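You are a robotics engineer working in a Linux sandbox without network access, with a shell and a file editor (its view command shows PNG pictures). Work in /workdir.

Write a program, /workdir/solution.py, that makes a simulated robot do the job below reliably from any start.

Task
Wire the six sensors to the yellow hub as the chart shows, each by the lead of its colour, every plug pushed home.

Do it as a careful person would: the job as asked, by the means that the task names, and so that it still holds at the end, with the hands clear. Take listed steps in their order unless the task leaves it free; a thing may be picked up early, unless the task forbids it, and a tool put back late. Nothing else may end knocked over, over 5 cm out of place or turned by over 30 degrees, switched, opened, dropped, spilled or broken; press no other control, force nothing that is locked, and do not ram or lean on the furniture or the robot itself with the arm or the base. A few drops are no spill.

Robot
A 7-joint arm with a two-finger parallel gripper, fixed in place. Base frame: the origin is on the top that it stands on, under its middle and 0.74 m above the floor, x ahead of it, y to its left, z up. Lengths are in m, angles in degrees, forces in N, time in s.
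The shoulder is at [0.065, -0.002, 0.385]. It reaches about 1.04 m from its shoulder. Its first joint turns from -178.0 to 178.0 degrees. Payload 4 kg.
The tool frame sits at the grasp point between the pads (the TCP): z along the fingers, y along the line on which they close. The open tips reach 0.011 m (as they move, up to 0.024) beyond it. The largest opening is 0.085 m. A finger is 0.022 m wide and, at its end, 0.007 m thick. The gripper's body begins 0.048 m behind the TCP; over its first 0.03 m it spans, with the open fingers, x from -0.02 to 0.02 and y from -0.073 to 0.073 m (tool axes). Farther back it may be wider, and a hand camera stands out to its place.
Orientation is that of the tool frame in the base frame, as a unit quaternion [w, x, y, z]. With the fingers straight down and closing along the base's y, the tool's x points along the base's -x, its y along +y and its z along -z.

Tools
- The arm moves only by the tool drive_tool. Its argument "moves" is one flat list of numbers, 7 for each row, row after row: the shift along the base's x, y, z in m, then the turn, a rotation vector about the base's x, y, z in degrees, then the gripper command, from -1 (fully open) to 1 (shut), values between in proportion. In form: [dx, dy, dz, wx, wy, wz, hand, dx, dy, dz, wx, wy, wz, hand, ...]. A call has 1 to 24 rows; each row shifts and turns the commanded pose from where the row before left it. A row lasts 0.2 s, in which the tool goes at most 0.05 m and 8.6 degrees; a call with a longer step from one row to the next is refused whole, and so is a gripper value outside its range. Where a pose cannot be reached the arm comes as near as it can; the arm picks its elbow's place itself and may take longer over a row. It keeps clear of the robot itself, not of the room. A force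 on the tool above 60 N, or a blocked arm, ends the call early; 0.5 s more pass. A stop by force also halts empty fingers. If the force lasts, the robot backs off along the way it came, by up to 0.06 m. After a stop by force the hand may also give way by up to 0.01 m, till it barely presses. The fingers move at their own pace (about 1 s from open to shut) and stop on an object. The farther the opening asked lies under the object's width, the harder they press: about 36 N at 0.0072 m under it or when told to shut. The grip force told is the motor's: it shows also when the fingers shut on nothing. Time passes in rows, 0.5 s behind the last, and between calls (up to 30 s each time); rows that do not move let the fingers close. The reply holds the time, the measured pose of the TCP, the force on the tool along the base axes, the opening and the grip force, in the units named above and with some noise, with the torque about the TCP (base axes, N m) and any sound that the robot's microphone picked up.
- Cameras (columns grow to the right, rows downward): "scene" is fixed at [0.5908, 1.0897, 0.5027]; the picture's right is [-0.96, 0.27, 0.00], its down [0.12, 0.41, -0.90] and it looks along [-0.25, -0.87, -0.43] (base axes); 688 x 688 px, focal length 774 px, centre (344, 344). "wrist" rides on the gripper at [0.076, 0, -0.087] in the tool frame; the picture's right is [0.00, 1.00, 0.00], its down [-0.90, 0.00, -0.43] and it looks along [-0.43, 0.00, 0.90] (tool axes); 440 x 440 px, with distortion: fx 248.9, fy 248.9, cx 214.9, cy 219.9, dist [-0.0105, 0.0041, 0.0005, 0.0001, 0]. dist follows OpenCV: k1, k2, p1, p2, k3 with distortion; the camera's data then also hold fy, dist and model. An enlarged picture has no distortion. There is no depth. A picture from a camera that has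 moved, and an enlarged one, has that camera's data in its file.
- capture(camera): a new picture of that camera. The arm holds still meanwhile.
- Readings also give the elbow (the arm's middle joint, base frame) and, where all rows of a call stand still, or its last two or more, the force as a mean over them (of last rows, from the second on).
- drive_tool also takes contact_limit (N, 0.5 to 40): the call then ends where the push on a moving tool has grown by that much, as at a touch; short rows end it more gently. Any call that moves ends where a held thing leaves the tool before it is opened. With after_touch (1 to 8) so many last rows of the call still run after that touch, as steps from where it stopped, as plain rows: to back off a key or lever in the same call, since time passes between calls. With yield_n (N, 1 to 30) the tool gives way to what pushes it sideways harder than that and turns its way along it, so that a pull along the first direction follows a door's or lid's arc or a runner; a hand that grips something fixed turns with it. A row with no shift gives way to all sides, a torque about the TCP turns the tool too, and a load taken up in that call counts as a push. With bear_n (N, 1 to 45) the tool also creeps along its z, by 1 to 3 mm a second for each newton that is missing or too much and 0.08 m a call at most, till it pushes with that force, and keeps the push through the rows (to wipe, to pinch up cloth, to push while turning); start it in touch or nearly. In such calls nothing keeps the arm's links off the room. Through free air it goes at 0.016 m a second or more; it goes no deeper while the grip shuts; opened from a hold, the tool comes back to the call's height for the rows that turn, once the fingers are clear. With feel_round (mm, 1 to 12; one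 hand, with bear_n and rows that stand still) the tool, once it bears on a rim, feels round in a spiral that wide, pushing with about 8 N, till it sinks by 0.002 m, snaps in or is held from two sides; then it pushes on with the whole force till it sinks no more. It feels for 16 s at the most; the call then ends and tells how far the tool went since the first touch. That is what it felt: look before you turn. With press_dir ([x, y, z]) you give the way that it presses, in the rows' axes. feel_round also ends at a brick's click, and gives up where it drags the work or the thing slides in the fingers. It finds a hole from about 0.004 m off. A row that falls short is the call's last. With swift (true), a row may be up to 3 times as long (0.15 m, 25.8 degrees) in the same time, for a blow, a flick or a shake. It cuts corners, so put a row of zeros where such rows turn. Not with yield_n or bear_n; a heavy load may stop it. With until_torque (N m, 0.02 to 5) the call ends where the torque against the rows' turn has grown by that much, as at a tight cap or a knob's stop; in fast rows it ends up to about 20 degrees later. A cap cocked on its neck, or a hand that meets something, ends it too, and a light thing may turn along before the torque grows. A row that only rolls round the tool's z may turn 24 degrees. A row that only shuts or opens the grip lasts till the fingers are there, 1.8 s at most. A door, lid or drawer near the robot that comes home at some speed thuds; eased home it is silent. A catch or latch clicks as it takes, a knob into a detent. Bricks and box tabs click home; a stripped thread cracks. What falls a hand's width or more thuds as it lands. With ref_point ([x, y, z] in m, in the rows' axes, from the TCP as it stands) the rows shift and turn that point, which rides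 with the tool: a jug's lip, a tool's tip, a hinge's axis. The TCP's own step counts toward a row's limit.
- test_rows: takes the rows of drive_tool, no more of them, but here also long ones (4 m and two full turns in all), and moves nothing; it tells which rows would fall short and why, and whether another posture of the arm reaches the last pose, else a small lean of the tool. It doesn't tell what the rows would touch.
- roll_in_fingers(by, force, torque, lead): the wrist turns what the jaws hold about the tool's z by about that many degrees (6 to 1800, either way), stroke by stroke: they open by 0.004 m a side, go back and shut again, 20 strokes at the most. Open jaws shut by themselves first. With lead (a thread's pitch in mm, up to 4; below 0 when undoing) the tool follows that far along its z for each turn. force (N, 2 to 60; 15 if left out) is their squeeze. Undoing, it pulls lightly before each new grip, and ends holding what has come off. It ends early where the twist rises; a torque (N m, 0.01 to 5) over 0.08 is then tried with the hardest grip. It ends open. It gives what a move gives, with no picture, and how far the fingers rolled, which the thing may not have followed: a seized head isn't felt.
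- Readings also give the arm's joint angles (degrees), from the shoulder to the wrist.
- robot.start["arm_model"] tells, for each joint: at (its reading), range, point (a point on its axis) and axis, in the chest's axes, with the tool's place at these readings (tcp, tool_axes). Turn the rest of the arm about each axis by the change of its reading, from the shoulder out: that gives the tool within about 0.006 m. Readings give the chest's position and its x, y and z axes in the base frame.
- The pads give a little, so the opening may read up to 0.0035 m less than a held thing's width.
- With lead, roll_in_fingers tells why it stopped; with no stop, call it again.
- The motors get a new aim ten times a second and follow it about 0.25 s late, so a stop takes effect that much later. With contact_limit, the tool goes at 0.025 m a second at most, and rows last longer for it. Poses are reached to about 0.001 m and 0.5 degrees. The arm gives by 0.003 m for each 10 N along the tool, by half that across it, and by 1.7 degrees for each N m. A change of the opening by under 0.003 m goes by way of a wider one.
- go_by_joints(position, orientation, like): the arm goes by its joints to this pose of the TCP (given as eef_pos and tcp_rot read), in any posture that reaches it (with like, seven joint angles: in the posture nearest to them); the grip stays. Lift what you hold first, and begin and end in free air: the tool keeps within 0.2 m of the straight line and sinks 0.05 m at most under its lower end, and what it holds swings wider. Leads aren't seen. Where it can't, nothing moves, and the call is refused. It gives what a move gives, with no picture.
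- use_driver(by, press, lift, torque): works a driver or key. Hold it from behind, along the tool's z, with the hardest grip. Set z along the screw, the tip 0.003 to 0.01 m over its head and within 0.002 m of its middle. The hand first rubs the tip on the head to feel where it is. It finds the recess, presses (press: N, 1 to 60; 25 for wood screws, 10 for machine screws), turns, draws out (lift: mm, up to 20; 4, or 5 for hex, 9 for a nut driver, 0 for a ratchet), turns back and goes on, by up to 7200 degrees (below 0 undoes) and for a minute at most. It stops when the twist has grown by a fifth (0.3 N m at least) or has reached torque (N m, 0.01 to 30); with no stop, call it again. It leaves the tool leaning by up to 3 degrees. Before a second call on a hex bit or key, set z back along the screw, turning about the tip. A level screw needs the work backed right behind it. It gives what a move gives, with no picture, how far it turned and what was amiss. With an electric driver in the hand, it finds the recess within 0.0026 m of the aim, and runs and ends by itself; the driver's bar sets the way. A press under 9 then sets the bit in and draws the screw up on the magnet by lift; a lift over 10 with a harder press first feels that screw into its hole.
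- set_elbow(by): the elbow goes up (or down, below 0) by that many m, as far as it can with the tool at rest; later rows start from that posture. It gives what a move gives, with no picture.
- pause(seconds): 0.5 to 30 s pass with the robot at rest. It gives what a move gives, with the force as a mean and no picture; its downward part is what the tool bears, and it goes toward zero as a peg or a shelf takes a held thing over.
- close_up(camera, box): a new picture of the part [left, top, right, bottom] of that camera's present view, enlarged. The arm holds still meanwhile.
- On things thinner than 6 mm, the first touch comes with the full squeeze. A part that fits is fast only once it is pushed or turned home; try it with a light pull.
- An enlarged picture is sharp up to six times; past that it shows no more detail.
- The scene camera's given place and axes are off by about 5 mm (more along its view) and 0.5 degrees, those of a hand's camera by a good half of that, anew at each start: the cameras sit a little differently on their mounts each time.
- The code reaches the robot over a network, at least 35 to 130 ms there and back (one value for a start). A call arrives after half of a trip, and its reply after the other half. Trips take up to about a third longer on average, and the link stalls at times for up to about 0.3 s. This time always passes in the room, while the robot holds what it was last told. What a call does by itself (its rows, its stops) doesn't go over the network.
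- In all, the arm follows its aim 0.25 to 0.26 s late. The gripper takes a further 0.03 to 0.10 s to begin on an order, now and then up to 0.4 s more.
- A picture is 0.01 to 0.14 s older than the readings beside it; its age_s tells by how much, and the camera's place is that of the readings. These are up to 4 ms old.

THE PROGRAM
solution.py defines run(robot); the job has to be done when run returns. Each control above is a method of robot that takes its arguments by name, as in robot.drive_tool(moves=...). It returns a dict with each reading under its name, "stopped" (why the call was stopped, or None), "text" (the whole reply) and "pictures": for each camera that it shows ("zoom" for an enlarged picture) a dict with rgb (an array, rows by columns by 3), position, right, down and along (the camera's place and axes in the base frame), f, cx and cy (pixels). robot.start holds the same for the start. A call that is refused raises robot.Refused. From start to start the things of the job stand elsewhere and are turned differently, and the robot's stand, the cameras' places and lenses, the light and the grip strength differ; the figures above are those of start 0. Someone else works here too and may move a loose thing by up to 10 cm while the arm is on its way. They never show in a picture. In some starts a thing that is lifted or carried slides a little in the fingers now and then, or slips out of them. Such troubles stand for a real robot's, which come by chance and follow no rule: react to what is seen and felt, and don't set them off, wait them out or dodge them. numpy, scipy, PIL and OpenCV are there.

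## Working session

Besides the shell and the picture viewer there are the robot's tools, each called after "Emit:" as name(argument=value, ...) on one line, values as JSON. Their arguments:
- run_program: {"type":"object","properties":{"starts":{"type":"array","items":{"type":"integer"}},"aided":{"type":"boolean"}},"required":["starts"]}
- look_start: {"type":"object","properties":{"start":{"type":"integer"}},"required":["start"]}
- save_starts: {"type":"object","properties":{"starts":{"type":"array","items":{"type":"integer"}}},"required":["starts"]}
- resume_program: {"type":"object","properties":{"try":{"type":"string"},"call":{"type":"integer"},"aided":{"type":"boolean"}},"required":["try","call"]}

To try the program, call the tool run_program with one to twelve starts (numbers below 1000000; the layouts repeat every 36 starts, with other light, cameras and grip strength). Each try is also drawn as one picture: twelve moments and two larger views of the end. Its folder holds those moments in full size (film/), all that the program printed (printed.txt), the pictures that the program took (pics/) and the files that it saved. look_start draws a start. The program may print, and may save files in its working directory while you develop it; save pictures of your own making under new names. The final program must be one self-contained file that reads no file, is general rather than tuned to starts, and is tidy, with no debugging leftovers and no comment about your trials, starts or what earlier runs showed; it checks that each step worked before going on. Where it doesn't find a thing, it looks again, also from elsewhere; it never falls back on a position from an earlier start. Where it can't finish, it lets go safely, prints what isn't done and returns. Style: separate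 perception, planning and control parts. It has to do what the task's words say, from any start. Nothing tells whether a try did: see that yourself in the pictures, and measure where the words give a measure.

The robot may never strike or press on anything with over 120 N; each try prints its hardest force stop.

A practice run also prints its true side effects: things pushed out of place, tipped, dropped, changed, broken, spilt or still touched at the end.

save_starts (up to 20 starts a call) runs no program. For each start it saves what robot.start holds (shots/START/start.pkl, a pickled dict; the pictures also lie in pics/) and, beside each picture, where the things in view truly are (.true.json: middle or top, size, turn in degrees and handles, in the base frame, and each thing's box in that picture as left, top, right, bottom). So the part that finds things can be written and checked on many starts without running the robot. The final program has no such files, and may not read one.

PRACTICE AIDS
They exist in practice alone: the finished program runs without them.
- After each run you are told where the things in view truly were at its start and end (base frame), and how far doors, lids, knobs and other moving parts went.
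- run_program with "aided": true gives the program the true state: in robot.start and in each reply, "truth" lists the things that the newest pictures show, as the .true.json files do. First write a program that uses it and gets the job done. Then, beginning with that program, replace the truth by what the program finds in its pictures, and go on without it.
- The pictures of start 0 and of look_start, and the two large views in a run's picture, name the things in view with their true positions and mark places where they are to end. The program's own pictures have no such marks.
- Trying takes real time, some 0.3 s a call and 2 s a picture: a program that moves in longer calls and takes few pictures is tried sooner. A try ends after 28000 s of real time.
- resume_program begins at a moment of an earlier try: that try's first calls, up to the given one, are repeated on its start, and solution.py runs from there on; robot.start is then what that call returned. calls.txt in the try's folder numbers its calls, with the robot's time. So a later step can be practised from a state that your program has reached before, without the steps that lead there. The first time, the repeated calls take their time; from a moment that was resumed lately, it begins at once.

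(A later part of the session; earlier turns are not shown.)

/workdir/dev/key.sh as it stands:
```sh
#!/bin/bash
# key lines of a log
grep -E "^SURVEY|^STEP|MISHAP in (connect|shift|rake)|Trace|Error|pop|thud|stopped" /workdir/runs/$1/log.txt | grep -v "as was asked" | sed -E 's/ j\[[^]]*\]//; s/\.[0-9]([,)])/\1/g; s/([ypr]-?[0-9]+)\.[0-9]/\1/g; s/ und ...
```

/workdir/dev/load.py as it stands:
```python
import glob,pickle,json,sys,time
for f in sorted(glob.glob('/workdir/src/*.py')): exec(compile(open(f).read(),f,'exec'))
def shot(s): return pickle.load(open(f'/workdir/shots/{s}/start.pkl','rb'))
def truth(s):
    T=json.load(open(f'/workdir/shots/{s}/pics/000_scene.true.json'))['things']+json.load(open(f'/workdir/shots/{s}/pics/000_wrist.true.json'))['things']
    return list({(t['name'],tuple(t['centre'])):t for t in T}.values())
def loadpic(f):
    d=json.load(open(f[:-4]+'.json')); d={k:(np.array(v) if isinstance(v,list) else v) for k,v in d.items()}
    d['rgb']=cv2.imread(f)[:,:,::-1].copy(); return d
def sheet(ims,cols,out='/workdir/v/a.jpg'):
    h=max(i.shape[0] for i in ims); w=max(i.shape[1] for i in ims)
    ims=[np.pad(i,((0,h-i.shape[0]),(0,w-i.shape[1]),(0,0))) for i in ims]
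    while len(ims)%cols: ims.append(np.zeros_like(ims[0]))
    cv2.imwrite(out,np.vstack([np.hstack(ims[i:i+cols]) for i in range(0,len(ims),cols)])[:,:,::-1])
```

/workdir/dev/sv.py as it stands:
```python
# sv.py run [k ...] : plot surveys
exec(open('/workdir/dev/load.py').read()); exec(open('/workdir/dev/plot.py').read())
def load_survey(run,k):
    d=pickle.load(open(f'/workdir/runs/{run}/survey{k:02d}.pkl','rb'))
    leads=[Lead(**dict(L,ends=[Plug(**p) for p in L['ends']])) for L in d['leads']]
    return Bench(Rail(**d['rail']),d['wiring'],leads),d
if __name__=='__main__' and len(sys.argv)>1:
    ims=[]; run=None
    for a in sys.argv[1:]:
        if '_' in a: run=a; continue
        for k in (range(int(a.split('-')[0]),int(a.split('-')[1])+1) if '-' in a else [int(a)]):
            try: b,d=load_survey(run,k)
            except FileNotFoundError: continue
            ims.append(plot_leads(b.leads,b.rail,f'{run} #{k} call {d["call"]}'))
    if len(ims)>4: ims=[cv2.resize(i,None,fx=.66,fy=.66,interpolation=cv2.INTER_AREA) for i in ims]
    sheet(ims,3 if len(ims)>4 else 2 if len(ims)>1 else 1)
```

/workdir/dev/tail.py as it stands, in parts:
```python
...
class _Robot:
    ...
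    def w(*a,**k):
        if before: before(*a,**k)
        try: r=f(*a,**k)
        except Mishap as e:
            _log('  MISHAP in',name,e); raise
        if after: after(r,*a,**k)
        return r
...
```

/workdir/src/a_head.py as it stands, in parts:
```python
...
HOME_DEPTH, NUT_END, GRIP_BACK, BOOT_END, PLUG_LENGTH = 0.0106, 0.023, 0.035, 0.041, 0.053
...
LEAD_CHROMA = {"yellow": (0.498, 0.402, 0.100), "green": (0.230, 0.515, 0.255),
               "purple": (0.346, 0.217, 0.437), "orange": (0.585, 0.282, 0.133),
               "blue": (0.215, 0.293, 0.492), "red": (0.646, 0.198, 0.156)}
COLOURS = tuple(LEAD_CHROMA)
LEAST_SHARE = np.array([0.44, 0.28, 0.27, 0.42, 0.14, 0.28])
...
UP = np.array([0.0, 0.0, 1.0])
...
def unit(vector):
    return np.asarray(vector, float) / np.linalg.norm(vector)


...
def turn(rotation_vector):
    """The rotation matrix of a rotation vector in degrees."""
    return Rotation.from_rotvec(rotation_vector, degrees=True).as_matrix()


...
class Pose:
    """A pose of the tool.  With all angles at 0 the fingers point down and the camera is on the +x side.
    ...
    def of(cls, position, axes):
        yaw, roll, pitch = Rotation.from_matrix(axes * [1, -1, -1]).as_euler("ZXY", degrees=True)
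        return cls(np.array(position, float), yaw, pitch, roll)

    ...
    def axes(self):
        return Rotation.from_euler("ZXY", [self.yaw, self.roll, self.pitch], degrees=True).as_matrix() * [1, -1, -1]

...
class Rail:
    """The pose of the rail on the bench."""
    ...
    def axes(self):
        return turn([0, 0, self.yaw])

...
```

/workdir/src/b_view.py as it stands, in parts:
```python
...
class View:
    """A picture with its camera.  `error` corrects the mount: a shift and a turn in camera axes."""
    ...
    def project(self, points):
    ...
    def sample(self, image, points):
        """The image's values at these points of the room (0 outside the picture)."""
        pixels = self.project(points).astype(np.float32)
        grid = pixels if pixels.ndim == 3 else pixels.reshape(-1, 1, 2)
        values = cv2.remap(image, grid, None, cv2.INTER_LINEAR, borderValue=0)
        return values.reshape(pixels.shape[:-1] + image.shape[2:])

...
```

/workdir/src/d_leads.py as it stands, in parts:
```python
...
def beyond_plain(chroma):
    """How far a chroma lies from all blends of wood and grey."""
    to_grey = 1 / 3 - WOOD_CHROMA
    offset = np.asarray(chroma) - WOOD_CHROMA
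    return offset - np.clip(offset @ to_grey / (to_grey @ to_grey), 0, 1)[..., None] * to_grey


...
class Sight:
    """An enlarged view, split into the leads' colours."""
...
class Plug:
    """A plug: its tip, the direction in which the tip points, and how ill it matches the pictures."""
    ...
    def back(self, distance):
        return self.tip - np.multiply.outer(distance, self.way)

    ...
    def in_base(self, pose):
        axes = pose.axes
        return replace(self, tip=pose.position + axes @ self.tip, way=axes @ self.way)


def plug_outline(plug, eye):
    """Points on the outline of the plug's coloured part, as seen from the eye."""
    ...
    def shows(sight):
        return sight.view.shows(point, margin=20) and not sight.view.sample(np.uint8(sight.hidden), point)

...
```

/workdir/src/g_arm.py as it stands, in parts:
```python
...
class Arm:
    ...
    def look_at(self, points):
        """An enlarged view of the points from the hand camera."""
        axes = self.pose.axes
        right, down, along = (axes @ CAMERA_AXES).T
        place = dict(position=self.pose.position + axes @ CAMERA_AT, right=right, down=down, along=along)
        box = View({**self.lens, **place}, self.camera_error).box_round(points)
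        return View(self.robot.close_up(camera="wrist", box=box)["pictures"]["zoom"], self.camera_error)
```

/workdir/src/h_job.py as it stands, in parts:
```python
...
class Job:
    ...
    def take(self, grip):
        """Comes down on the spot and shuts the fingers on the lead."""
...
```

```bash
cd /workdir && for s in 29 34 7; do echo == $s; dev/key.sh 010_start$s; done
```

```text
== 29
S1 c30 u12 connect blue plug(-172,103,7) grip (-172,103,24) y-0 p0 r0 rad7.5 o27 -> E (-220,24,62) y90 p0 r0 cost 3.6
S2 c78 u11 connect blue plug(91,113,7) grip (91,113,24) y167 p0 r0 rad7.5 o27 -> 6 (-95,24,62) y90 p0 r0 cost -3.0
S3 c124 u10 rake purple plug(-21,9,7) grip (36,23,29) y90 p0 r0 rad2.5 o0 ->  (36,100,29) y90 p0 r0 cost 7.8
S4 c147 u10 connect purple plug(-19,74,7) grip (-19,74,29) y7 p0 r0 rad7.5 o27 -> 5 (-57,24,66) y90 p0 r0 cost 3.8
S5 c185 u9 connect purple plug(253,74,7) grip (251,74,26) y159 p15 r0 rad7.5 o27 -> C (165,26,64) y90 p15 r0 cost -1.9
S6 c222 u8 connect red plug(20,108,7) grip (20,108,24) y29 p0 r0 rad7.5 o27 -> 4 (-19,24,62) y-90 p-0 r0 cost 2.4
S7 c259 u7 connect red plug(-347,42,7) grip (-346,42,25) y11 p8 r0 rad7.5 o27 -> F (-275,25,63) y90 p8 r0 cost -2.6
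S8 c297 u6 connect orange plug(-278,266,7) grip (-278,266,24) y-8 p0 r0 rad7.5 o27 -> D (-165,24,62) y90 p0 r0 cost 4.2
S9 c332 u5 connect orange plug(113,214,7) grip (113,214,29) y175 p0 r0 rad7.5 o27 -> 2 (57,24,66) y90 p0 r0 cost -1.0
S10 c367 u4 connect yellow plug(208,202,7) grip (205,202,26) y-177 p15 r0 rad7.5 o27 -> A (268,26,63) y90 p15 r-20 cost 5.1
S11 c406 u3 connect yellow plug(-20,189,7) grip (-20,189,24) y-2 p0 r0 rad7.5 o27 -> 3 (19,24,62) y90 p0 r0 cost -3.0
S12 c445 u2 connect green plug(-111,265,7) grip (-111,265,24) y0 p0 r0 rad7.5 o27 -> 1 (95,24,62) y90 p0 r0 cost 7.4
S13 c483 u1 shift green plug(317,280,8) grip (137,184,29) y-120 p0 r0 rad2.5 o17 ->  (76,81,29) y-120 p0 r0 cost 2.1
S14 c511 u1 shift green plug(244,262,8) grip (139,173,27) y33 p0 r0 rad2.5 o17 ->  (39,107,27) y33 p0 r0 cost 0.7
S15 c541 u1 connect green plug(167,264,7) grip (165,262,26) y34 p-15 r0 rad7.5 o27 -> B (217,26,63) y-90 p-15 r8 cost -1.4
  MISHAP in connect the plug did not go into its socket
S16 c618 u1 shift green plug(203,98,10) grip (152,148,24) y144 p0 r0 rad2.5 o12 ->  (164,126,24) y144 p0 r0 cost 0.1
S17 c645 u1 connect green plug(227,88,10) grip (226,87,27) y146 p0 r-7 rad7.5 o22 -> B (219,24,62) y90 p1 r-4 cost -2.7
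S18 c691 u0 
== 34
S1 c29 u12 rake blue plug(103,21,9) grip (61,23,32) y90 p0 r0 rad2.5 o0 ->  (61,107,32) y90 p0 r0 cost 11.5
S2 c52 u12 connect purple plug(189,83,7) grip (189,83,24) y157 p0 r0 rad7.5 o27 -> C (165,24,62) y90 p0 r0 cost 3.7
S3 c87 u11 connect purple plug(-148,56,7) grip (-149,61,27) y18 p0 r-13 rad7.5 o27 -> 5 (-57,24,65) y90 p0 r0 cost -1.8
S4 c128 u10 connect yellow plug(-79,179,7) grip (-79,179,24) y-0 p0 r0 rad7.5 o27 -> 3 (19,24,62) y90 p0 r0 cost 3.8
  MISHAP in connect the plug did not go into its socket
S5 c197 u10 connect yellow plug(13,99,11) grip (12,100,28) y73 p8 r-7 rad7.5 o27 -> 3 (18,23,62) y90 p3 r0 cost 2.7
S6 c252 u9 shift yellow plug(329,187,4) grip (173,158,24) y21 p0 r0 rad2.5 o17 ->  (61,115,24) y21 p0 r0 cost 1.3
S7 c283 u9 connect yellow plug(256,151,7) grip (255,152,25) y172 p8 r0 rad7.5 o27 -> A (272,25,63) y90 p8 r-8 cost -2.5
S8 c318 u8 shift blue plug(108,98,8) grip (108,98,24) y6 p0 r0 rad7.5 o22 ->  (108,178,26) y6 p0 r0 cost 3.5
S9 c347 u8 connect blue plug(-220,32,7) grip (-221,39,27) y4 p0 r-18 rad7.5 o22 -> E (-218,24,66) y90 p-0 r4 cost 3.6
  MISHAP in connect there is no room to grip the plug
S10 c365 u8 rake blue plug(-220,31,7) grip (-179,23,29) y90 p0 r0 rad2.5 o0 ->  (-179,79,29) y90 p0 r0 cost 4.5
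S11 c389 u8 connect blue plug(-224,88,7) grip (-224,88,24) y-13 p0 r0 rad7.5 o27 -> E (-218,24,62) y90 p0 r4 cost 2.3
S12 c437 u7 shift blue plug(116,138,9) grip (13,110,24) y-172 p0 r0 rad2.5 o17 ->  (-11,110,26) y157 p0 r0 cost 1.2
S13 c464 u7 shift blue plug(90,133,13) grip (-1,106,24) y174 p0 r0 rad2.5 o17 ->  (-105,166,26) y174 p0 r0 cost 2.3
  #475 t588 drive n13  (-104,167,49) y174 p0 r0 F[ 0.6 -0.4 -0.4] w3.7 pop 
S14 c491 u8 connect blue plug(-8,134,7) grip (-11,128,27) y150 p0 r-18 rad7.5 o27 -> 6 (-95,24,66) y90 p-0 r0 cost -0.8
S15 c530 u7 connect purple plug(-157,170,7) grip (-157,165,27) y-0 p0 r13 rad7.5 o27 -> 5 (-57,24,65) y90 p-0 r0 cost -1.8
S16 c569 u6 connect red plug(26,165,7) grip (28,170,27) y164 p0 r13 rad7.5 o27 -> 4 (-19,24,65) y90 p-0 r0 cost 4.0
S17 c630 u5 connect red plug(-332,154,7) grip (-331,154,25) y9 p8 r0 rad7.5 o27 -> F (-272,25,63) y90 p8 r8 cost -2.5
S18 c664 u4 connect orange plug(82,226,7) grip (82,226,24) y174 p0 r0 rad7.5 o27 -> 2 (57,24,62) y90 p0 r0 cost 3.6
S19 c702 u3 connect orange plug(-217,249,7) grip (-217,249,24) y-15 p0 r0 rad7.5 o27 -> D (-165,24,62) y90 p0 r0 cost -3.0
S20 c737 u2 connect green plug(-46,274,7) grip (-46,274,24) y-2 p0 r0 rad7.5 o27 -> 1 (95,24,62) y90 p0 r0 cost 5.6
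S21 c777 u1 shift green plug(362,262,6) grip (168,167,29) y-138 p0 r0 rad2.5 o17 ->  (78,88,29) y-138 p0 r0 cost 1.6
S22 c809 u1 connect green plug(265,223,7) grip (262,223,26) y11 p-15 r0 rad7.5 o27 -> B (220,26,64) y-90 p-15 r0 cost -1.5
S23 c844 u0 
== 7
S1 c29 u12 connect blue plug(-323,85,7) grip (-323,85,24) y-4 p0 r0 rad7.5 o27 -> E (-220,24,62) y90 p0 r0 cost 3.9
S2 c69 u11 connect blue plug(90,62,7) grip (89,62,25) y160 p8 r0 rad7.5 o27 -> 6 (-95,25,63) y90 p8 r0 cost -2.6
S3 c117 u11 connect blue plug(-95,28,42) grip (-95,28,59) y89 p0 r0 rad7.5 o27 -> 6 (-95,22,61) y90 p-5 r0 cost -5.0
S4 c145 u10 connect red plug(95,152,7) grip (95,152,24) y-172 p0 r0 rad7.5 o27 -> 4 (-19,24,62) y90 p0 r0 cost 3.5
S5 c202 u9 connect red plug(-313,155,7) grip (-313,155,24) y9 p0 r0 rad7.5 o27 -> F (-275,24,62) y90 p0 r0 cost -3.0
S6 c243 u8 connect purple plug(195,105,7) grip (194,105,25) y170 p8 r0 rad7.5 o27 -> C (165,25,63) y90 p8 r0 cost 3.1
S7 c278 u7 connect purple plug(-141,186,7) grip (-140,191,27) y-5 p0 r-13 rad7.5 o27 -> 5 (-57,24,65) y90 p-0 r0 cost -1.8
S8 c314 u6 connect yellow plug(-73,192,7) grip (-73,188,27) y-1 p0 r13 rad7.5 o27 -> 3 (19,24,65) y90 p0 r0 cost 5.4
S9 c353 u5 shift yellow plug(315,190,7) grip (124,164,25) y-164 p0 r0 rad2.5 o17 ->  (8,132,25) y-164 p0 r0 cost 1.6
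S10 c382 u5 connect yellow plug(201,191,7) grip (199,185,27) y162 p0 r-18 rad7.5 o27 -> A (269,24,65) y90 p0 r-16 cost -0.7
S11 c444 u4 connect orange plug(-265,216,7) grip (-265,216,24) y0 p0 r0 rad7.5 o27 -> D (-165,24,62) y90 p0 r0 cost 4.4
S12 c498 u3 connect orange plug(123,219,7) grip (123,213,27) y-177 p0 r-18 rad7.5 o27 -> 2 (57,24,66) y90 p-0 r0 cost -0.8
S13 c533 u2 connect green plug(-133,247,7) grip (-133,247,24) y-2 p0 r0 rad7.5 o27 -> 1 (95,24,62) y90 p0 r0 cost 7.9
S14 c573 u1 shift green plug(315,241,8) grip (124,185,27) y-123 p0 r6 rad2.5 o17 ->  (58,85,27) y-123 p0 r6 cost 2.5
S15 c603 u1 shift green plug(227,235,7) grip (80,172,25) y47 p0 r0 rad2.5 o17 ->  (-0,83,25) y47 p0 r0 cost 0.7
S16 c633 u1 connect green plug(123,229,7) grip (122,228,25) y-162 p8 r0 rad7.5 o27 -> B (217,25,63) y90 p8 r-8 cost -2.5
S17 c669 u0 
```

```bash
cd /workdir && cat > dev/ins.py <<'EOF'
import re,sys,glob
num=r'-?\d+\.?\d*'
def vec(s): return [float(x) for x in re.findall(num,s)]
for f in sorted(sum([glob.glob(f'/workdir/runs/{a}*/log.txt') for a in sys.argv[1:] if a!='-a'],[])):
    L=open(f).read().split('\n'); i=0
    for i,l in enumerate(L):
        if l.startswith('STEP'): step=l; hold=None; ref=''; take=''
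        if l.startswith('SURVEY'): k=l.split()[1]
        if 'REFIND' in l: ref=l
        if 'TAKE' in l: take=l
        if 'HOLD' in l: hold=l
        if 'PUSH home' in l:
            home=vec(l); seq=[]; snap=False
            for m in L[i+1:]:
                if not m.startswith('  #'): break
                g=re.search(r'n(\d+)  \(([^)]*)\).*F\[([^]]*)\] w(\S+)',m)
                if g and g[1] in('6','8') : p=vec(g[2]); F=vec(g[3]); seq.append(f"{'' if g[1]=='6' else '>'}{p[1]-home[1]:.1f}/{F[1]:.0f}{'S' if 'snap' in m else ''}")
            ok='HOME' in m
            if '-a' in sys.argv or len(seq)>2 or not ok or 'S' not in ''.join(seq):
                h=''
                if hold:
                    t=[vec(x) for x in re.findall(r'tip\[([^]]*)\]',hold)]; ti=re.findall(r'tilt(\S+)',hold)
                    h=f"tip z {t[0][2]:.1f} dfound x{t[1][0]-t[0][0]:.1f} z{t[1][2]-t[0][2]:.1f} tilt {ti[0]}>{ti[1]} {'USED' if t[2]!=t[0] else ''}"
                print(f.split('/')[3][4:],'S'+k,step.split()[2],step.split('-> ')[1][0],'take',' '.join(take.split()[2:5]),'z',take.split(',')[2][:4],'| rt',ref.split('tilt')[1].split()[0],'|',h,'|',' '.join(seq),'ok' if ok else 'FAIL')
EOF
python3 dev/ins.py 010
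```

```text
start0 S19 blue 6 take y-1.1 p0.0 r0.0 z 24.6 | rt 0.0->1.9 | tip z 17.0 dfound x0.1 z-3.0 tilt -0.1>-4.8 USED | 9.1/15 >4.7/33 2.7/6 >-4.3/20S ok
start0 S24 green 1 take y-14.9 p0.0 r0.0 z 24.6 | rt 0.0->-0.6 | tip z 17.1 dfound x-0.3 z-2.9 tilt 0.3>-3.9 USED | 9.0/10 >7.8/30 4.2/6 >-1.6/18S ok
start0 S28 red 4 take y-3.6 p-8.0 r0.0 z 26.6 | rt 0.0->4.1 | tip z 19.7 dfound x0.4 z-0.7 tilt 3.9>2.6  | 8.6/14 >7.5/35 3.8/6 >-3.2/22S ok
start0 S29 orange 2 take y-2.0 p0.0 r0.0 z 24.6 | rt 0.0->5.6 | tip z 16.9 dfound x-3.7 z4.8 tilt 0.1>9.6 USED | 12.5/17 12.8/19 7.4/10 >2.4/25S ok
start18 S10 blue E take y88.8 p0.0 r0.0 z 59.9 | rt 6.5->8.0 |  | >-1.9/22 ok
start18 S13 yellow 3 take y0.8 p0.0 r0.0 z 24.6 | rt 0.0->1.9 | tip z 16.8 dfound x3.6 z7.0 tilt 0.2>10.4 USED | 12.3/15 12.3/16 11.6/14 12.4/14 7.3/8 >1.8/22S ok
start18 S21 green B take y39.5 p-21.0 r0.0 z 26.9 | rt 0.0->6.9 | tip z 31.7 dfound x-1.9 z2.1 tilt 20.9>25.1 USED | 9.8/10 10.0/10 5.4/4 >-1.0/14S ok
start29 S1 blue E take y-0.9 p0.0 r0.0 z 24.6 | rt 0.0->-3.5 | tip z 17.1 dfound x-1.4 z2.3 tilt 0.1>4.4 USED | 9.7/12 10.0/12 4.9/6 >-1.0/23S ok
start29 S2 blue 6 take y166.5 p0.0 r0.0 z 24.6 | rt 0.0->-4.4 | tip z 17.6 dfound x0.6 z3.1 tilt 0.5>5.4 USED | 10.0/13 10.2/12 5.2/7 >-0.7/24S ok
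start29 S15 green B take y34.3 p-15.0 r0.0 z 26.6 | rt 0.0->5.7 | tip z 27.9 dfound x-3.8 z3.9 tilt 14.8>22.1 USED | 9.7/9 10.3/9 5.8/5 >2.8/18 6.2/6 >2.9/18 9.9/10 9.4/10 >9.3/25 FAIL
start29 S17 green B take y146.2 p0.0 r-7.0 z 26.2 | rt -1.8->-7.4 | tip z 19.2 dfound x-3.5 z-3.9 tilt 0.1>-5.2 USED | 8.9/8 >1.7/18 4.3/5 >-0.2/16 ok
start3 S3 yellow A take y-177.1 p0.0 r0.0 z 24.6 | rt 0.0->2.0 | tip z 18.0 dfound x-0.6 z-3.3 tilt 0.0>-4.9 USED | 10.0/10 5.3/7 >0.9/19 ok
start3 S6 yellow 3 take y25.3 p0.0 r0.0 z 24.6 | rt 0.0->-1.1 | tip z 16.9 dfound x-1.1 z-2.0 tilt -0.2>-3.1  | 10.1/14 10.2/17 4.9/7 >-0.6/22S ok
start3 S9 red 4 take y174.6 p0.0 r0.0 z 26.6 | rt 0.0->0.5 | tip z 16.6 dfound x3.0 z5.4 tilt -0.4>7.1 USED | 12.2/16 12.4/14 7.5/8 >1.9/22S ok
start34 S4 yellow 3 take y-0.2 p0.0 r0.0 z 24.6 | rt 0.0->-0.3 | tip z 17.3 dfound x2.8 z7.7 tilt 0.2>11.5 USED | 12.3/16 12.0/14 11.6/15 12.3/14 11.0/14 12.5/14 12.3/15 FAIL
start34 S5 yellow 3 take y75.7 p0.0 r0.0 z 29.2 | rt 4.4->-3.0 | tip z 18.8 dfound x-1.0 z-1.0 tilt 3.2>1.8  | 9.7/11 9.9/14 5.1/6 >-0.6/20S ok
start34 S11 blue E take y-13.1 p0.0 r0.0 z 24.6 | rt 0.0->-3.1 | tip z 17.3 dfound x-1.1 z4.4 tilt -0.2>7.7 USED | 8.5/13 >6.5/31 7.5/13 >6.4/32 6.4/8 >-2.8/22S ok
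start34 S16 red 4 take y163.1 p0.0 r13.0 z 27.2 | rt 0.0->-2.5 | tip z 20.8 dfound x3.4 z6.7 tilt 0.1>10.0 USED | 12.0/16 12.1/16 11.8/16 12.2/16 >0.9/25S ok
start7 S2 blue 6 take y159.2 p8.0 r0.0 z 25.9 | rt 0.0->-7.0 | tip z 22.9 dfound x0.8 z3.8 tilt 7.9>14.9 USED | 8.8/12 >2.8/24 3.3/5 >2.8/24 0.7/3 >-3.4/18 ok
start7 S4 red 4 take y-172.9 p0.0 r0.0 z 24.6 | rt 0.0->1.1 | tip z 17.2 dfound x4.4 z7.0 tilt 0.1>10.3 USED | 12.9/14 13.1/16 12.5/16 13.0/17 7.9/10 >1.8/22S ok
start7 S10 yellow A take y162.0 p0.0 r-18.0 z 27.9 | rt 0.0->-2.5 | tip z 21.0 dfound x-0.3 z0.3 tilt 0.2>1.1  | 9.4/9 >8.8/22 9.5/8 >8.6/24 9.0/9 >7.6/23 8.8/9 >8.0/24 13.2/-0 8.4/8 >7.5/23 4.2/6 >-2.3/13S ok
start7 S11 orange D take y0.4 p0.0 r0.0 z 24.6 | rt 0.0->1.1 | tip z 16.9 dfound x0.9 z-1.4 tilt 0.0>-1.7  | 8.8/12 >3.8/28 4.9/7 >3.4/27 0.8/3 >-6.7/14S ok
```

```bash
cd /workdir; cat > dev/hold.py <<'EOF'
exec(open('/workdir/dev/sv.py').read().split("if __name__")[0])
import re
num=r'-?\d+\.?\d*'
def vec(s): return np.array([float(x) for x in re.findall(num,s)])
def hold_cases(pattern):
    out=[]
    for f in sorted(glob.glob(f'/workdir/runs/{pattern}*/log.txt')):
        run=f.split('/')[3]; L=open(f).read().split('\n')
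        for i,l in enumerate(L):
            if l.startswith('STEP'): step=l
            if l.startswith('SURVEY'): k=int(l.split()[1])
            if 'close_up' in l: call=int(l.split()[0][1:])
            if 'HOLD' in l:
                mids=[vec(x)/1000 for x in re.findall(r'mid\[([^]]*)\]',l)]; tips=[vec(x)/1000 for x in re.findall(r'tip\[([^]]*)\]',l)]
                c=step.split()[2]
                out.append(dict(run=run,k=k,call=call,colour=c,socket=step.split('-> ')[1][0],holds=[Plug(c,t,unit(t-m)) for m,t in zip(mids,tips)]))
    return out
def case_view(c):
    d=pickle.load(open(f"/workdir/runs/{c['run']}/survey01.pkl",'rb'))
    f=glob.glob(f"/workdir/runs/{c['run']}/pics/{c['call']:03d}_*.png")[0]
    v=View(loadpic(f),d['err']); return v,d['gains'],Pose.of(v.tool_position,v.tool_axes),Rail(**d['rail'])
def draw(v,plugs,cols,text,size=400):
    im=np.ascontiguousarray((255*(v.rgb/255.)**0.7).astype(np.uint8)); s=size/len(im); im=cv2.resize(im,(size,size),interpolation=cv2.INTER_CUBIC)
    for p,col in zip(plugs,cols):
        for q in v.project(np.vstack([plug_outline(p,v.position),p.tip])): cv2.circle(im,(int((q[0]+.5)*s),int((q[1]+.5)*s)),1,col,-1)
    cv2.putText(im,text,(4,14),0,0.45,(255,255,255)); return im
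if __name__=='__main__' and len(sys.argv)>1:
    C=hold_cases('010'); want=sys.argv[1:]; ims=[]
    for c in C:
        if f"{c['run'][9:]}:{c['k']}" in want:
            v,g,pose,rail=case_view(c)
            ims.append(draw(v,[h.in_base(pose) for h in c['holds'][:2]],[(255,255,255),(0,255,255)],f"{c['run']} S{c['k']} {c['socket']}",440))
    sheet(ims,4)
EOF
python3 dev/hold.py 0:19 0:24 0:29 18:13 29:1 29:15 3:9 34:4 34:11 7:4 7:10 7:11
```

```text
Traceback (most recent call last):
  File "/workdir/dev/hold.py", line 31, in <module>
    v,g,pose,rail=case_view(c)
                  ~~~~~~~~~^^^
  File "/workdir/dev/hold.py", line 20, in case_view
    f=glob.glob(f"/workdir/runs/{c['run']}/pics/{c['call']:03d}_*.png")[0]
      ~~~~~~~~~~~~~~~~~~~~~~~~~~~~~~~~~~~~~~~~~~~~~~~~~~~~~~~~~~~~~~~~~^^^
IndexError: list index out of range
```

View /workdir/v/a.jpg

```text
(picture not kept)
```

```bash
cd /workdir && ls runs/010_start0/pics/*.png | wc -l; ls runs/010_start0/pics/*.png | xargs -n1 basename | tr '\n' ' ' | cut -c1-500; echo; ls runs/010_start0/pics/*.png | tail -3; grep -c close_up runs/010_start0/log.txt;  grep close_up runs/010_start0/log.txt | head -12 | tr '\n' ' '; ls runs/010_start7/pics/*.png | wc -l; grep -c -E "close_up|capture" runs/010_start7/log.txt
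```

```text
321
000_scene.png 000_wrist.png 004_wrist.png 006_wrist.png 008_wrist.png 011_wrist.png 013_wrist.png 016_wrist.png 018_wrist.png 020_wrist.png 024_zoom.png 025_zoom.png 028_zoom.png 029_zoom.png 033_zoom.png 034_zoom.png 036_zoom.png 037_zoom.png 040_zoom.png 042_zoom.png 059_zoom.png 060_zoom.png 063_zoom.png 064_zoom.png 067_zoom.png 068_zoom.png 071_zoom.png 072_zoom.png 075_zoom.png 077_zoom.png 090_zoom.png 1000_zoom.png 1001_zoom.png 1003_zoom.png 1005_zoom.png 1015_zoom.png 102_zoom.png 1038

runs/010_start0/pics/995_zoom.png
runs/010_start0/pics/997_zoom.png
runs/010_start0/pics/998_zoom.png
311
  #20 close_up   #21 close_up   #24 close_up   #25 close_up   #28 close_up   #29 close_up   #31 close_up   #32 close_up   #34 close_up   #36 close_up   #50 close_up   #51 close_up 190
188
```

```bash
cd /workdir && python3 - <<'EOF'
s=open('dev/hold.py').read()
s=s.replace('''    f=glob.glob(f"/workdir/runs/{c['run']}/pics/{c['call']:03d}_*.png")[0]
''','''    f=pic_files(c['run'])[c['call']]
''')
s=s.replace('def hold_cases','''@lru_cache(None)
def pic_files(run):
    fs=sorted(glob.glob(f'/workdir/runs/{run}/pics/*.png'),key=lambda f:int(f.split('/')[-1].split('_')[0]))[2:]
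    calls=[int(l.split()[0][1:]) for l in open(f'/workdir/runs/{run}/log.txt') if l.startswith('  #') and l.split()[1] in('close_up','capture')]
    return dict(zip(calls,fs))
def hold_cases''')
open('dev/hold.py','w').write(s)
EOF
python3 dev/hold.py 0:19 0:24 0:29 18:13 29:1 29:15 3:9 34:4 34:11 7:4 7:10 7:11 && cp v/a.jpg v/h.jpg
```

```text
(no output)
```

View /workdir/v/h.jpg

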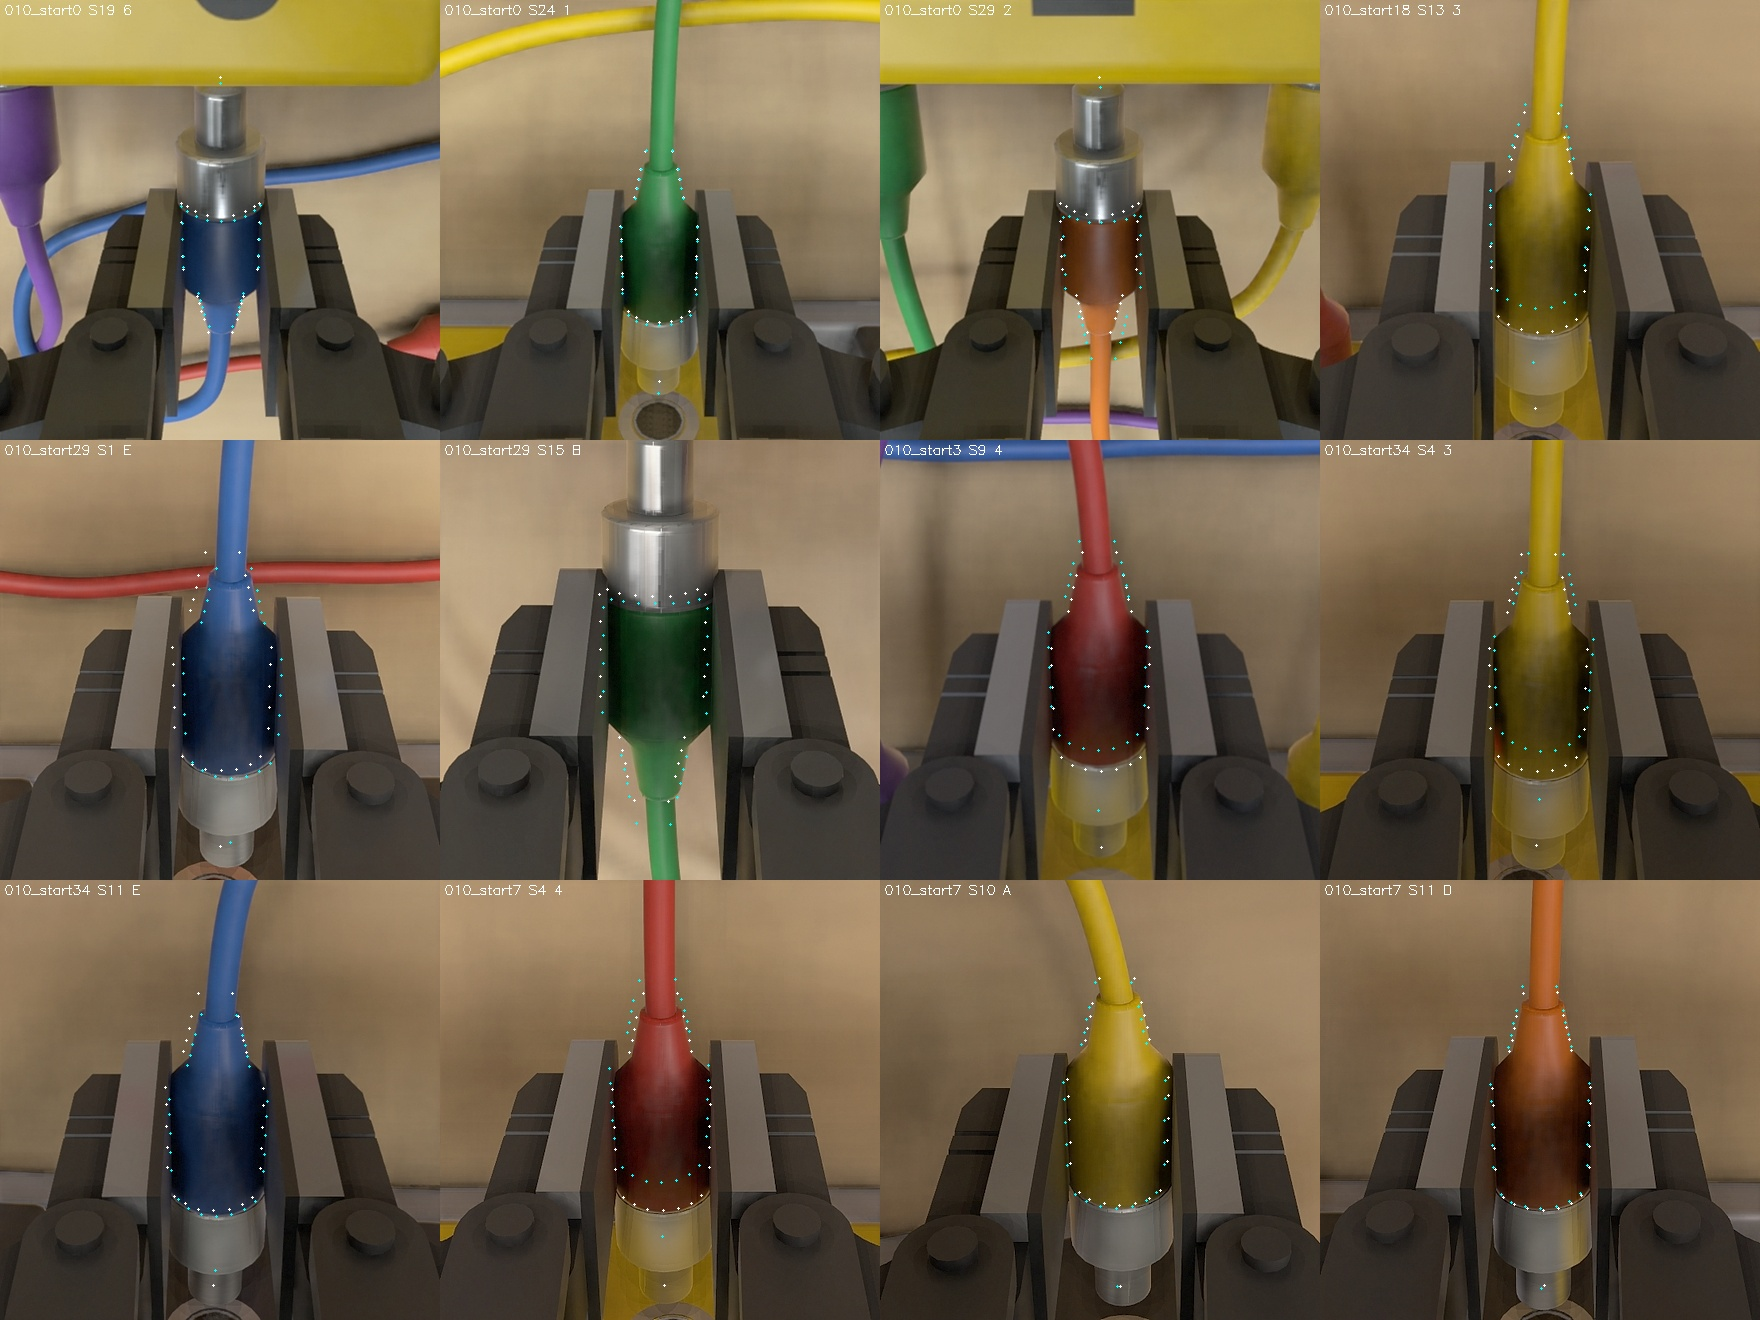

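```bash
cd /workdir
cat > dev/edge.py <<'EOF'
# The plug's profile as (distance from the tip, radius): its circular edges, and points on its sides.
PLUG_RIMS = ((0.0, 0.0045), (0.010, 0.0075), (0.023, 0.0074), (0.053, 0.0032))
PLUG_SIDES = ([(s, 0.0045) for s in (0.001, 0.003, 0.005)] + [(s, 0.0075) for s in (0.012, 0.015, 0.018, 0.021)]
              + [(s, 0.0073) for s in (0.034, 0.038)] + [(s, 0.0032 + 0.2 * (PLUG_LENGTH - s)) for s in (0.046, 0.048, 0.050, 0.052)])


def edge_model(plug, eye):
    """Points on the plug's visible edges and each edge's direction, in the plug's axes (way, side, top)."""
    ray = unit(plug.middle - eye)
    facing = unit((ray @ plug.way) * plug.way - ray)
    side = np.cross(facing, plug.way)
    points, tangents = [], []
    for (distance, radius), angle in product(PLUG_RIMS, np.radians(np.linspace(-60, 60, 9))):
        points.append(plug.back(distance) + radius * (np.cos(angle) * facing + np.sin(angle) * side))
        tangents.append(np.cos(angle) * side - np.sin(angle) * facing)
    for (distance, radius), sign in product(PLUG_SIDES, (-1, 1)):
        points.append(plug.back(distance) + sign * radius * side)
        tangents.append(plug.way)
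    return np.array(points), np.array(tangents)


def fit_edges(guess, view, spread, up=UP):
    """Moves the plug until its edges lie on edges of the picture; `spread` as for `fit_plug`."""
    side = unit(np.cross(up, guess.way))
    top = np.cross(guess.way, side)
    points, tangents = edge_model(guess, view.position)
    arm = (points - guess.middle) @ guess.way
    high = (points - guess.middle) @ top
    pixels = view.project(points)
    along = view.project(points + 0.001 * tangents) - pixels
    normals = along[:, ::-1] * [1, -1] / np.linalg.norm(along, axis=1, keepdims=True)
    scale = view.f / np.linalg.norm(guess.middle - view.position)
    image = np.log(view.rgb.astype(np.float32) + 12)

    def scorer(blur):
        smooth = cv2.GaussianBlur(image, (0, 0), blur * scale)
        slopes = [cv2.Sobel(smooth, cv2.CV_32F, *order) * np.float32(blur * scale / 8) for order in ((1, 0), (0, 1))]

        def score(changes):
            a, s, l, swing, tilt = (changes * spread).T[..., None]
            moved = (points + (a - tilt * high - (tilt ** 2) / 2 * arm)[..., None] * guess.way + (s + swing * arm)[..., None] * side + (l + tilt * arm)[..., None] * top)
            grid = view.project(moved).astype(np.float32)
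            dx, dy = (cv2.remap(slope, grid, None, cv2.INTER_LINEAR, borderValue=0) for slope in slopes)
            across = np.linalg.norm(dx * normals[:, :1] + dy * normals[:, 1:], axis=-1)
            with_ = np.linalg.norm(dx * normals[:, 1:] - dy * normals[:, :1], axis=-1)
            return np.tanh(np.maximum(across - with_, 0) / SAT).mean(-1) - PRIOR * np.sum(np.sqrt(1 + changes ** 2) - 1, axis=-1)
        return score

    random = np.random.default_rng(0)
    changes, size = random.normal(size=(3000, 5)) * 1.3, 0.4
    changes[0] = 0
    for blur, rounds in ((0.0006, 3), (0.00025, 6)):
        score = scorer(blur)
        for _ in range(rounds):
            scores = score(changes)
            best = changes[np.argsort(-scores)[:25]]
            changes = np.vstack([best, np.repeat(best, 24, axis=0) + size * random.normal(size=(600, 5))])
            size *= 0.7
    a, s, l, swing, tilt = best[0] * spread
    way = unit(guess.way + swing * side + np.tan(tilt) * top)
    return Plug(guess.colour, guess.middle + a * guess.way + s * side + l * top + GRIP_BACK * way, way, scores.max())
SAT,PRIOR=0.06,0.015
EOF
cat > dev/t_edge.py <<'EOF'
import sys; args=sys.argv[1:]; sys.argv=sys.argv[:1]
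exec(open('/workdir/dev/hold.py').read()); exec(open('/workdir/dev/edge.py').read())
C=hold_cases('010'); V=[case_view(c) for c in C]
SP=np.array([0.003,0.001,0.0015,0.02,0.08])
def test(pert=0,show=False):
    rng=np.random.default_rng(1); R=[]; ims=[]
    for c,(v,g,pose,rail) in zip(C,V):
        h=c['holds'][0]; way=turn([0,rng.normal()*6*pert,0])@h.way
        h2=Plug(h.colour,h.middle+pert*rng.normal(size=3)*[.003,0,.002]+GRIP_BACK*way,way)
        f=fit_edges(h2.in_base(pose),v,SP,-pose.axes[:,2]); e=h.in_base(pose)
        d=(f.tip-e.tip)@np.column_stack([e.way,np.cross(UP,e.way),UP])*1000
        R.append([*d,np.degrees(f.way[2]-e.way[2]),f.misfit,h.way[0]>0])
        if show and (abs(d[2])>1.5 or abs(d[0])>2.5): ims.append(draw(v,[],[],f"{c['run'][9:]}:{c['k']} {np.round(R[-1][:5],1)}",400)); [cv2.circle(ims[-1],tuple(int(a) for a in (q+.5)*400/len(v.rgb)),1,(0,255,255),-1) for q in v.project(edge_model(f,v.position)[0])]
    R=np.array(R)
    for fl in (0,1):
        r=R[R[:,5]==fl]; print('pert',pert,'flip',fl,len(r),'med',np.round(np.median(r[:,:5],0),2),'sd',np.round(r[:,:5].std(0),2),'bad z',np.sum(abs(r[:,2])>1.8),'minscore',r[:,4].min().round(2))
    if ims: sheet(ims[:10],5,'/workdir/v/h.jpg')
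    return R
if __name__=='__main__':
    t=time.time(); test(0,True); print((time.time()-t)/len(C)); test(1)
EOF
python3 dev/t_edge.py
```

```text
pert 0 flip 0 58 med [ 0.33  0.4  -0.69 -0.7   0.87] sd [0.88 0.48 1.18 1.54 0.04] bad z 3 minscore 0.77
pert 0 flip 1 10 med [-1.14  0.17  0.24  2.17  0.71] sd [1.62 0.5  3.71 3.92 0.07] bad z 6 minscore 0.59
0.06317305915495929
pert 1 flip 0 58 med [ 0.4   0.31 -0.74 -0.63  0.85] sd [1.64 0.49 1.55 2.93 0.05] bad z 8 minscore 0.6
pert 1 flip 1 10 med [-1.38  0.24  0.11  1.73  0.68] sd [1.93 0.55 4.91 5.25 0.05] bad z 7 minscore 0.62
```

View /workdir/v/h.jpg

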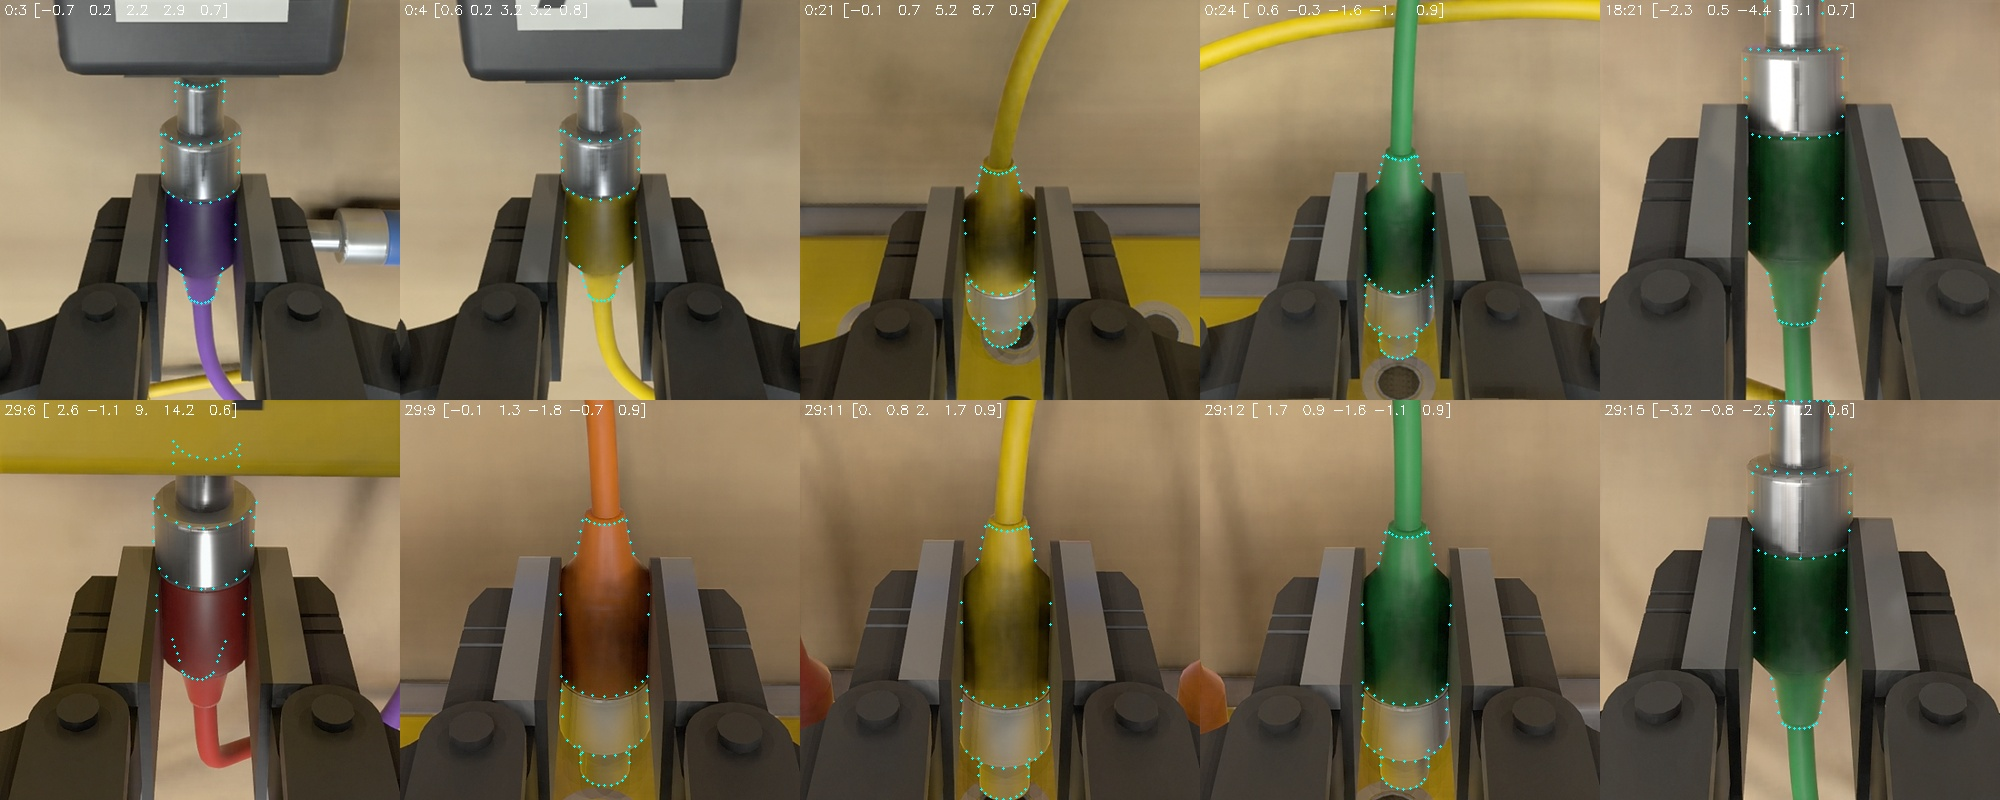

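```bash
cd /workdir && cat > dev/t_dim.py <<'EOF'
__name__='x'
exec(open('/workdir/dev/t_edge.py').read())
res={}
for c,(v,g,pose,rail) in zip(C,V):
    h=c['holds'][0]; e=h.in_base(pose)
    f=fit_edges(e,v,np.array([0.001,0.001,0.0001,0.02,0.002]),-pose.axes[:,2])
    f=replace(f,tip=f.tip-f.way*((f.tip-e.tip)@f.way))
    P,T=edge_model(f,v.position); scale=v.f/np.linalg.norm(f.middle-v.position)
    im=cv2.GaussianBlur(np.log(v.rgb.astype(np.float32)+12),(0,0),0.00025*scale)
    ds=np.arange(-25,26)*1e-4; side=unit(np.cross(pose.axes[:,2],f.way)); side*=np.sign((P[37]-P[36])@side)
    def peak(pts,d):
        s=v.sample(im,pts[None]+ds[:,None,None]*d); gr=np.linalg.norm(np.gradient(s,axis=0),axis=-1).mean(1); return ds[gr.argmax()]*1000
    row=[peak(P[9*i+2:9*i+7],-f.way) for i in range(4)]
    S=P[36:].reshape(-1,2,3)
    ds=np.arange(-10,11)*1e-4
    for sl in (slice(0,3),slice(3,7),slice(7,9),slice(9,11),slice(11,13)):
        row.append((peak(S[sl,1],side)+peak(S[sl,0],-side))/2)
    res.setdefault((bool(h.way[0]>0),abs(pose.pitch)>5),[]).append(row)
for k,r in res.items(): r=np.array(r); print(k,len(r),np.round(np.median(r,0),2),'\n   rel',np.round(np.median(r[:,:4]-r[:,2:3],0),2),'mad',np.round(np.median(abs(r-np.median(r,0)),0),2))
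EOF
python3 dev/t_dim.py
cat > dev/t_col.py <<'EOF'
import sys; sys.argv=sys.argv[:1]
exec(open('/workdir/dev/hold.py').read())
np.set_printoptions(precision=2,suppress=True,linewidth=200)
for run in sorted(r.split('/')[-1] for r in glob.glob('/workdir/runs/010_*')):
    b,d=load_survey(run,1); F=pic_files(run); calls=[c for c in sorted(F) if c<=d['call']][-8:]
    views=[View(loadpic(F[c]),d['err']) for c in calls]; out=[]
    for L in b.leads:
        i=COLOURS.index(L.colour); col=beyond_plain(LEAD_CHROMA[L.colour]); sh=[]
        for v in views:
            lit=cv2.GaussianBlur(v.rgb.astype(np.float32),(0,0),0.7)*np.float32(d['gains'])
            P=L.path[v.shows(L.path)]
            if len(P)<5: continue
            s=v.sample(lit,P); sh+=list(beyond_plain(s/s.sum(1,keepdims=True))@col/(col@col))
        out.append(f"{L.colour[:3]} {np.percentile(sh,25):.2f}/{np.median(sh):.2f}")
    print(run,d['gains']*1000,' '.join(out))
    if run.endswith('t3'): sheet([views[0].rgb,views[6].rgb],2,'/workdir/v/h.jpg')
print(LEAST_SHARE)
EOF
python3 dev/t_col.py
```

```text
(False, np.False_) 43 [-2.2   0.5  -0.4  -0.3   0.1   0.3   0.05 -0.4  -0.4 ] 
   rel [-1.4  0.9  0.   0.1] mad [0.3  0.5  0.4  0.4  0.05 0.15 0.05 0.1  0.05]
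(True, np.False_) 6 [-0.5   1.8   1.    0.75 -0.18  0.35  0.18  0.05 -0.15] 
   rel [-1.5   0.85  0.    0.05] mad [0.55 0.25 0.25 0.5  0.1  0.05 0.1  0.1  0.05]
(False, np.True_) 15 [-0.2  0.4 -0.3  0.6  0.2  0.2  0.2 -0.3 -0.3] 
   rel [0.5 0.6 0.  0.8] mad [0.7  0.6  0.6  0.8  0.1  0.1  0.05 0.1  0.1 ]
(True, np.True_) 4 [-0.45  2.25  1.15  1.05 -0.43  0.    0.2  -0.15 -0.28] 
   rel [-1.5   1.1   0.   -0.35] mad [2.05 0.25 0.1  0.2  0.3  0.25 0.1  0.18 0.05]
010_start0 [2.43 2.28 2.15] yel 0.65/0.69 gre 0.69/0.73 pur 0.52/0.56 ora 0.74/0.78 blu 0.40/0.49 red 0.60/0.66
010_start18 [2.23 2.18 2.11] yel 0.72/0.76 gre 0.72/0.76 pur 0.61/0.67 ora 0.80/0.85 blu 0.43/0.52 red 0.65/0.68
010_start29 [2.27 2.24 2.17] yel 0.69/0.75 gre 0.69/0.74 pur 0.59/0.64 ora 0.80/0.83 blu 0.52/0.61 red 0.68/0.73
010_start3 [2.99 2.85 2.48] yel 0.64/0.69 gre 0.62/0.66 pur 0.53/0.61 ora 0.79/0.83 blu 0.31/0.42 red 0.56/0.61
010_start34 [2.82 2.83 2.75] yel 0.74/0.78 gre 0.78/0.83 pur 0.63/0.70 ora 0.86/0.90 blu 0.40/0.53 red 0.68/0.72
010_start7 [2.7  2.75 2.69] yel 0.74/0.78 gre 0.77/0.82 pur 0.68/0.77 ora 0.83/0.88 blu 0.50/0.60 red 0.71/0.77
[0.44 0.28 0.27 0.42 0.14 0.28]
```

View /workdir/v/h.jpg

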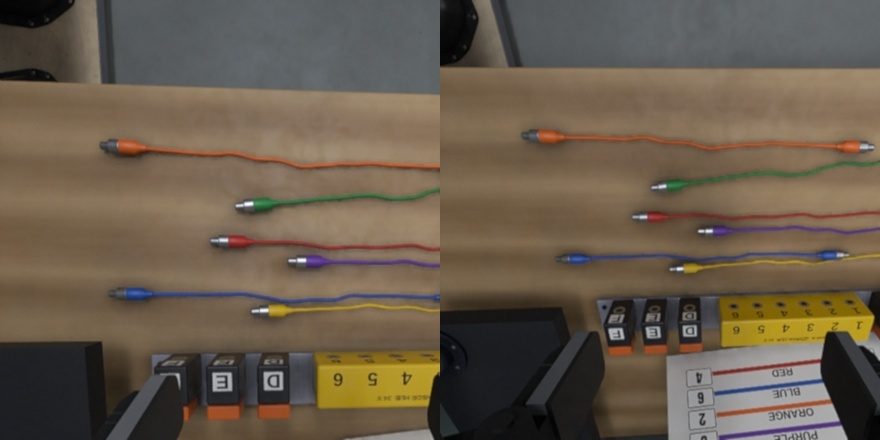

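```bash
cd /workdir && cat > dev/resurvey.py <<'EOF'
import sys; args=sys.argv[1:]; sys.argv=sys.argv[:1]
exec(open('/workdir/dev/hold.py').read())
def stations_of(run,k):
    b,d=load_survey(run,k); F=pic_files(run); per=d.get('per',2); calls=[c for c in sorted(F) if c<=d['call']][-4*per:]
    S=[Sight(View(loadpic(F[c]),d['err']),d['gains']) for c in calls]
    return b,[S[i:i+per] for i in range(0,len(S),per)]
def label_image(s):
    pal=np.array([RGB[c] for c in COLOURS]+[(255,255,255)],np.uint8); im=pal[s.labels]; im[cv2.resize(np.uint8(s.hidden),im.shape[:2])>0]=128
    return cv2.resize(im,(440,440),interpolation=cv2.INTER_AREA)
if __name__=='__main__':
    b,st=stations_of(args[0],int(args[1])); i=int(args[2])
    sheet([s[i].view.rgb for s in st]+[label_image(s[i]) for s in st],4,'/workdir/v/h.jpg')
EOF
python3 dev/resurvey.py 010_start3 11 0
```

```text
(no output)
```

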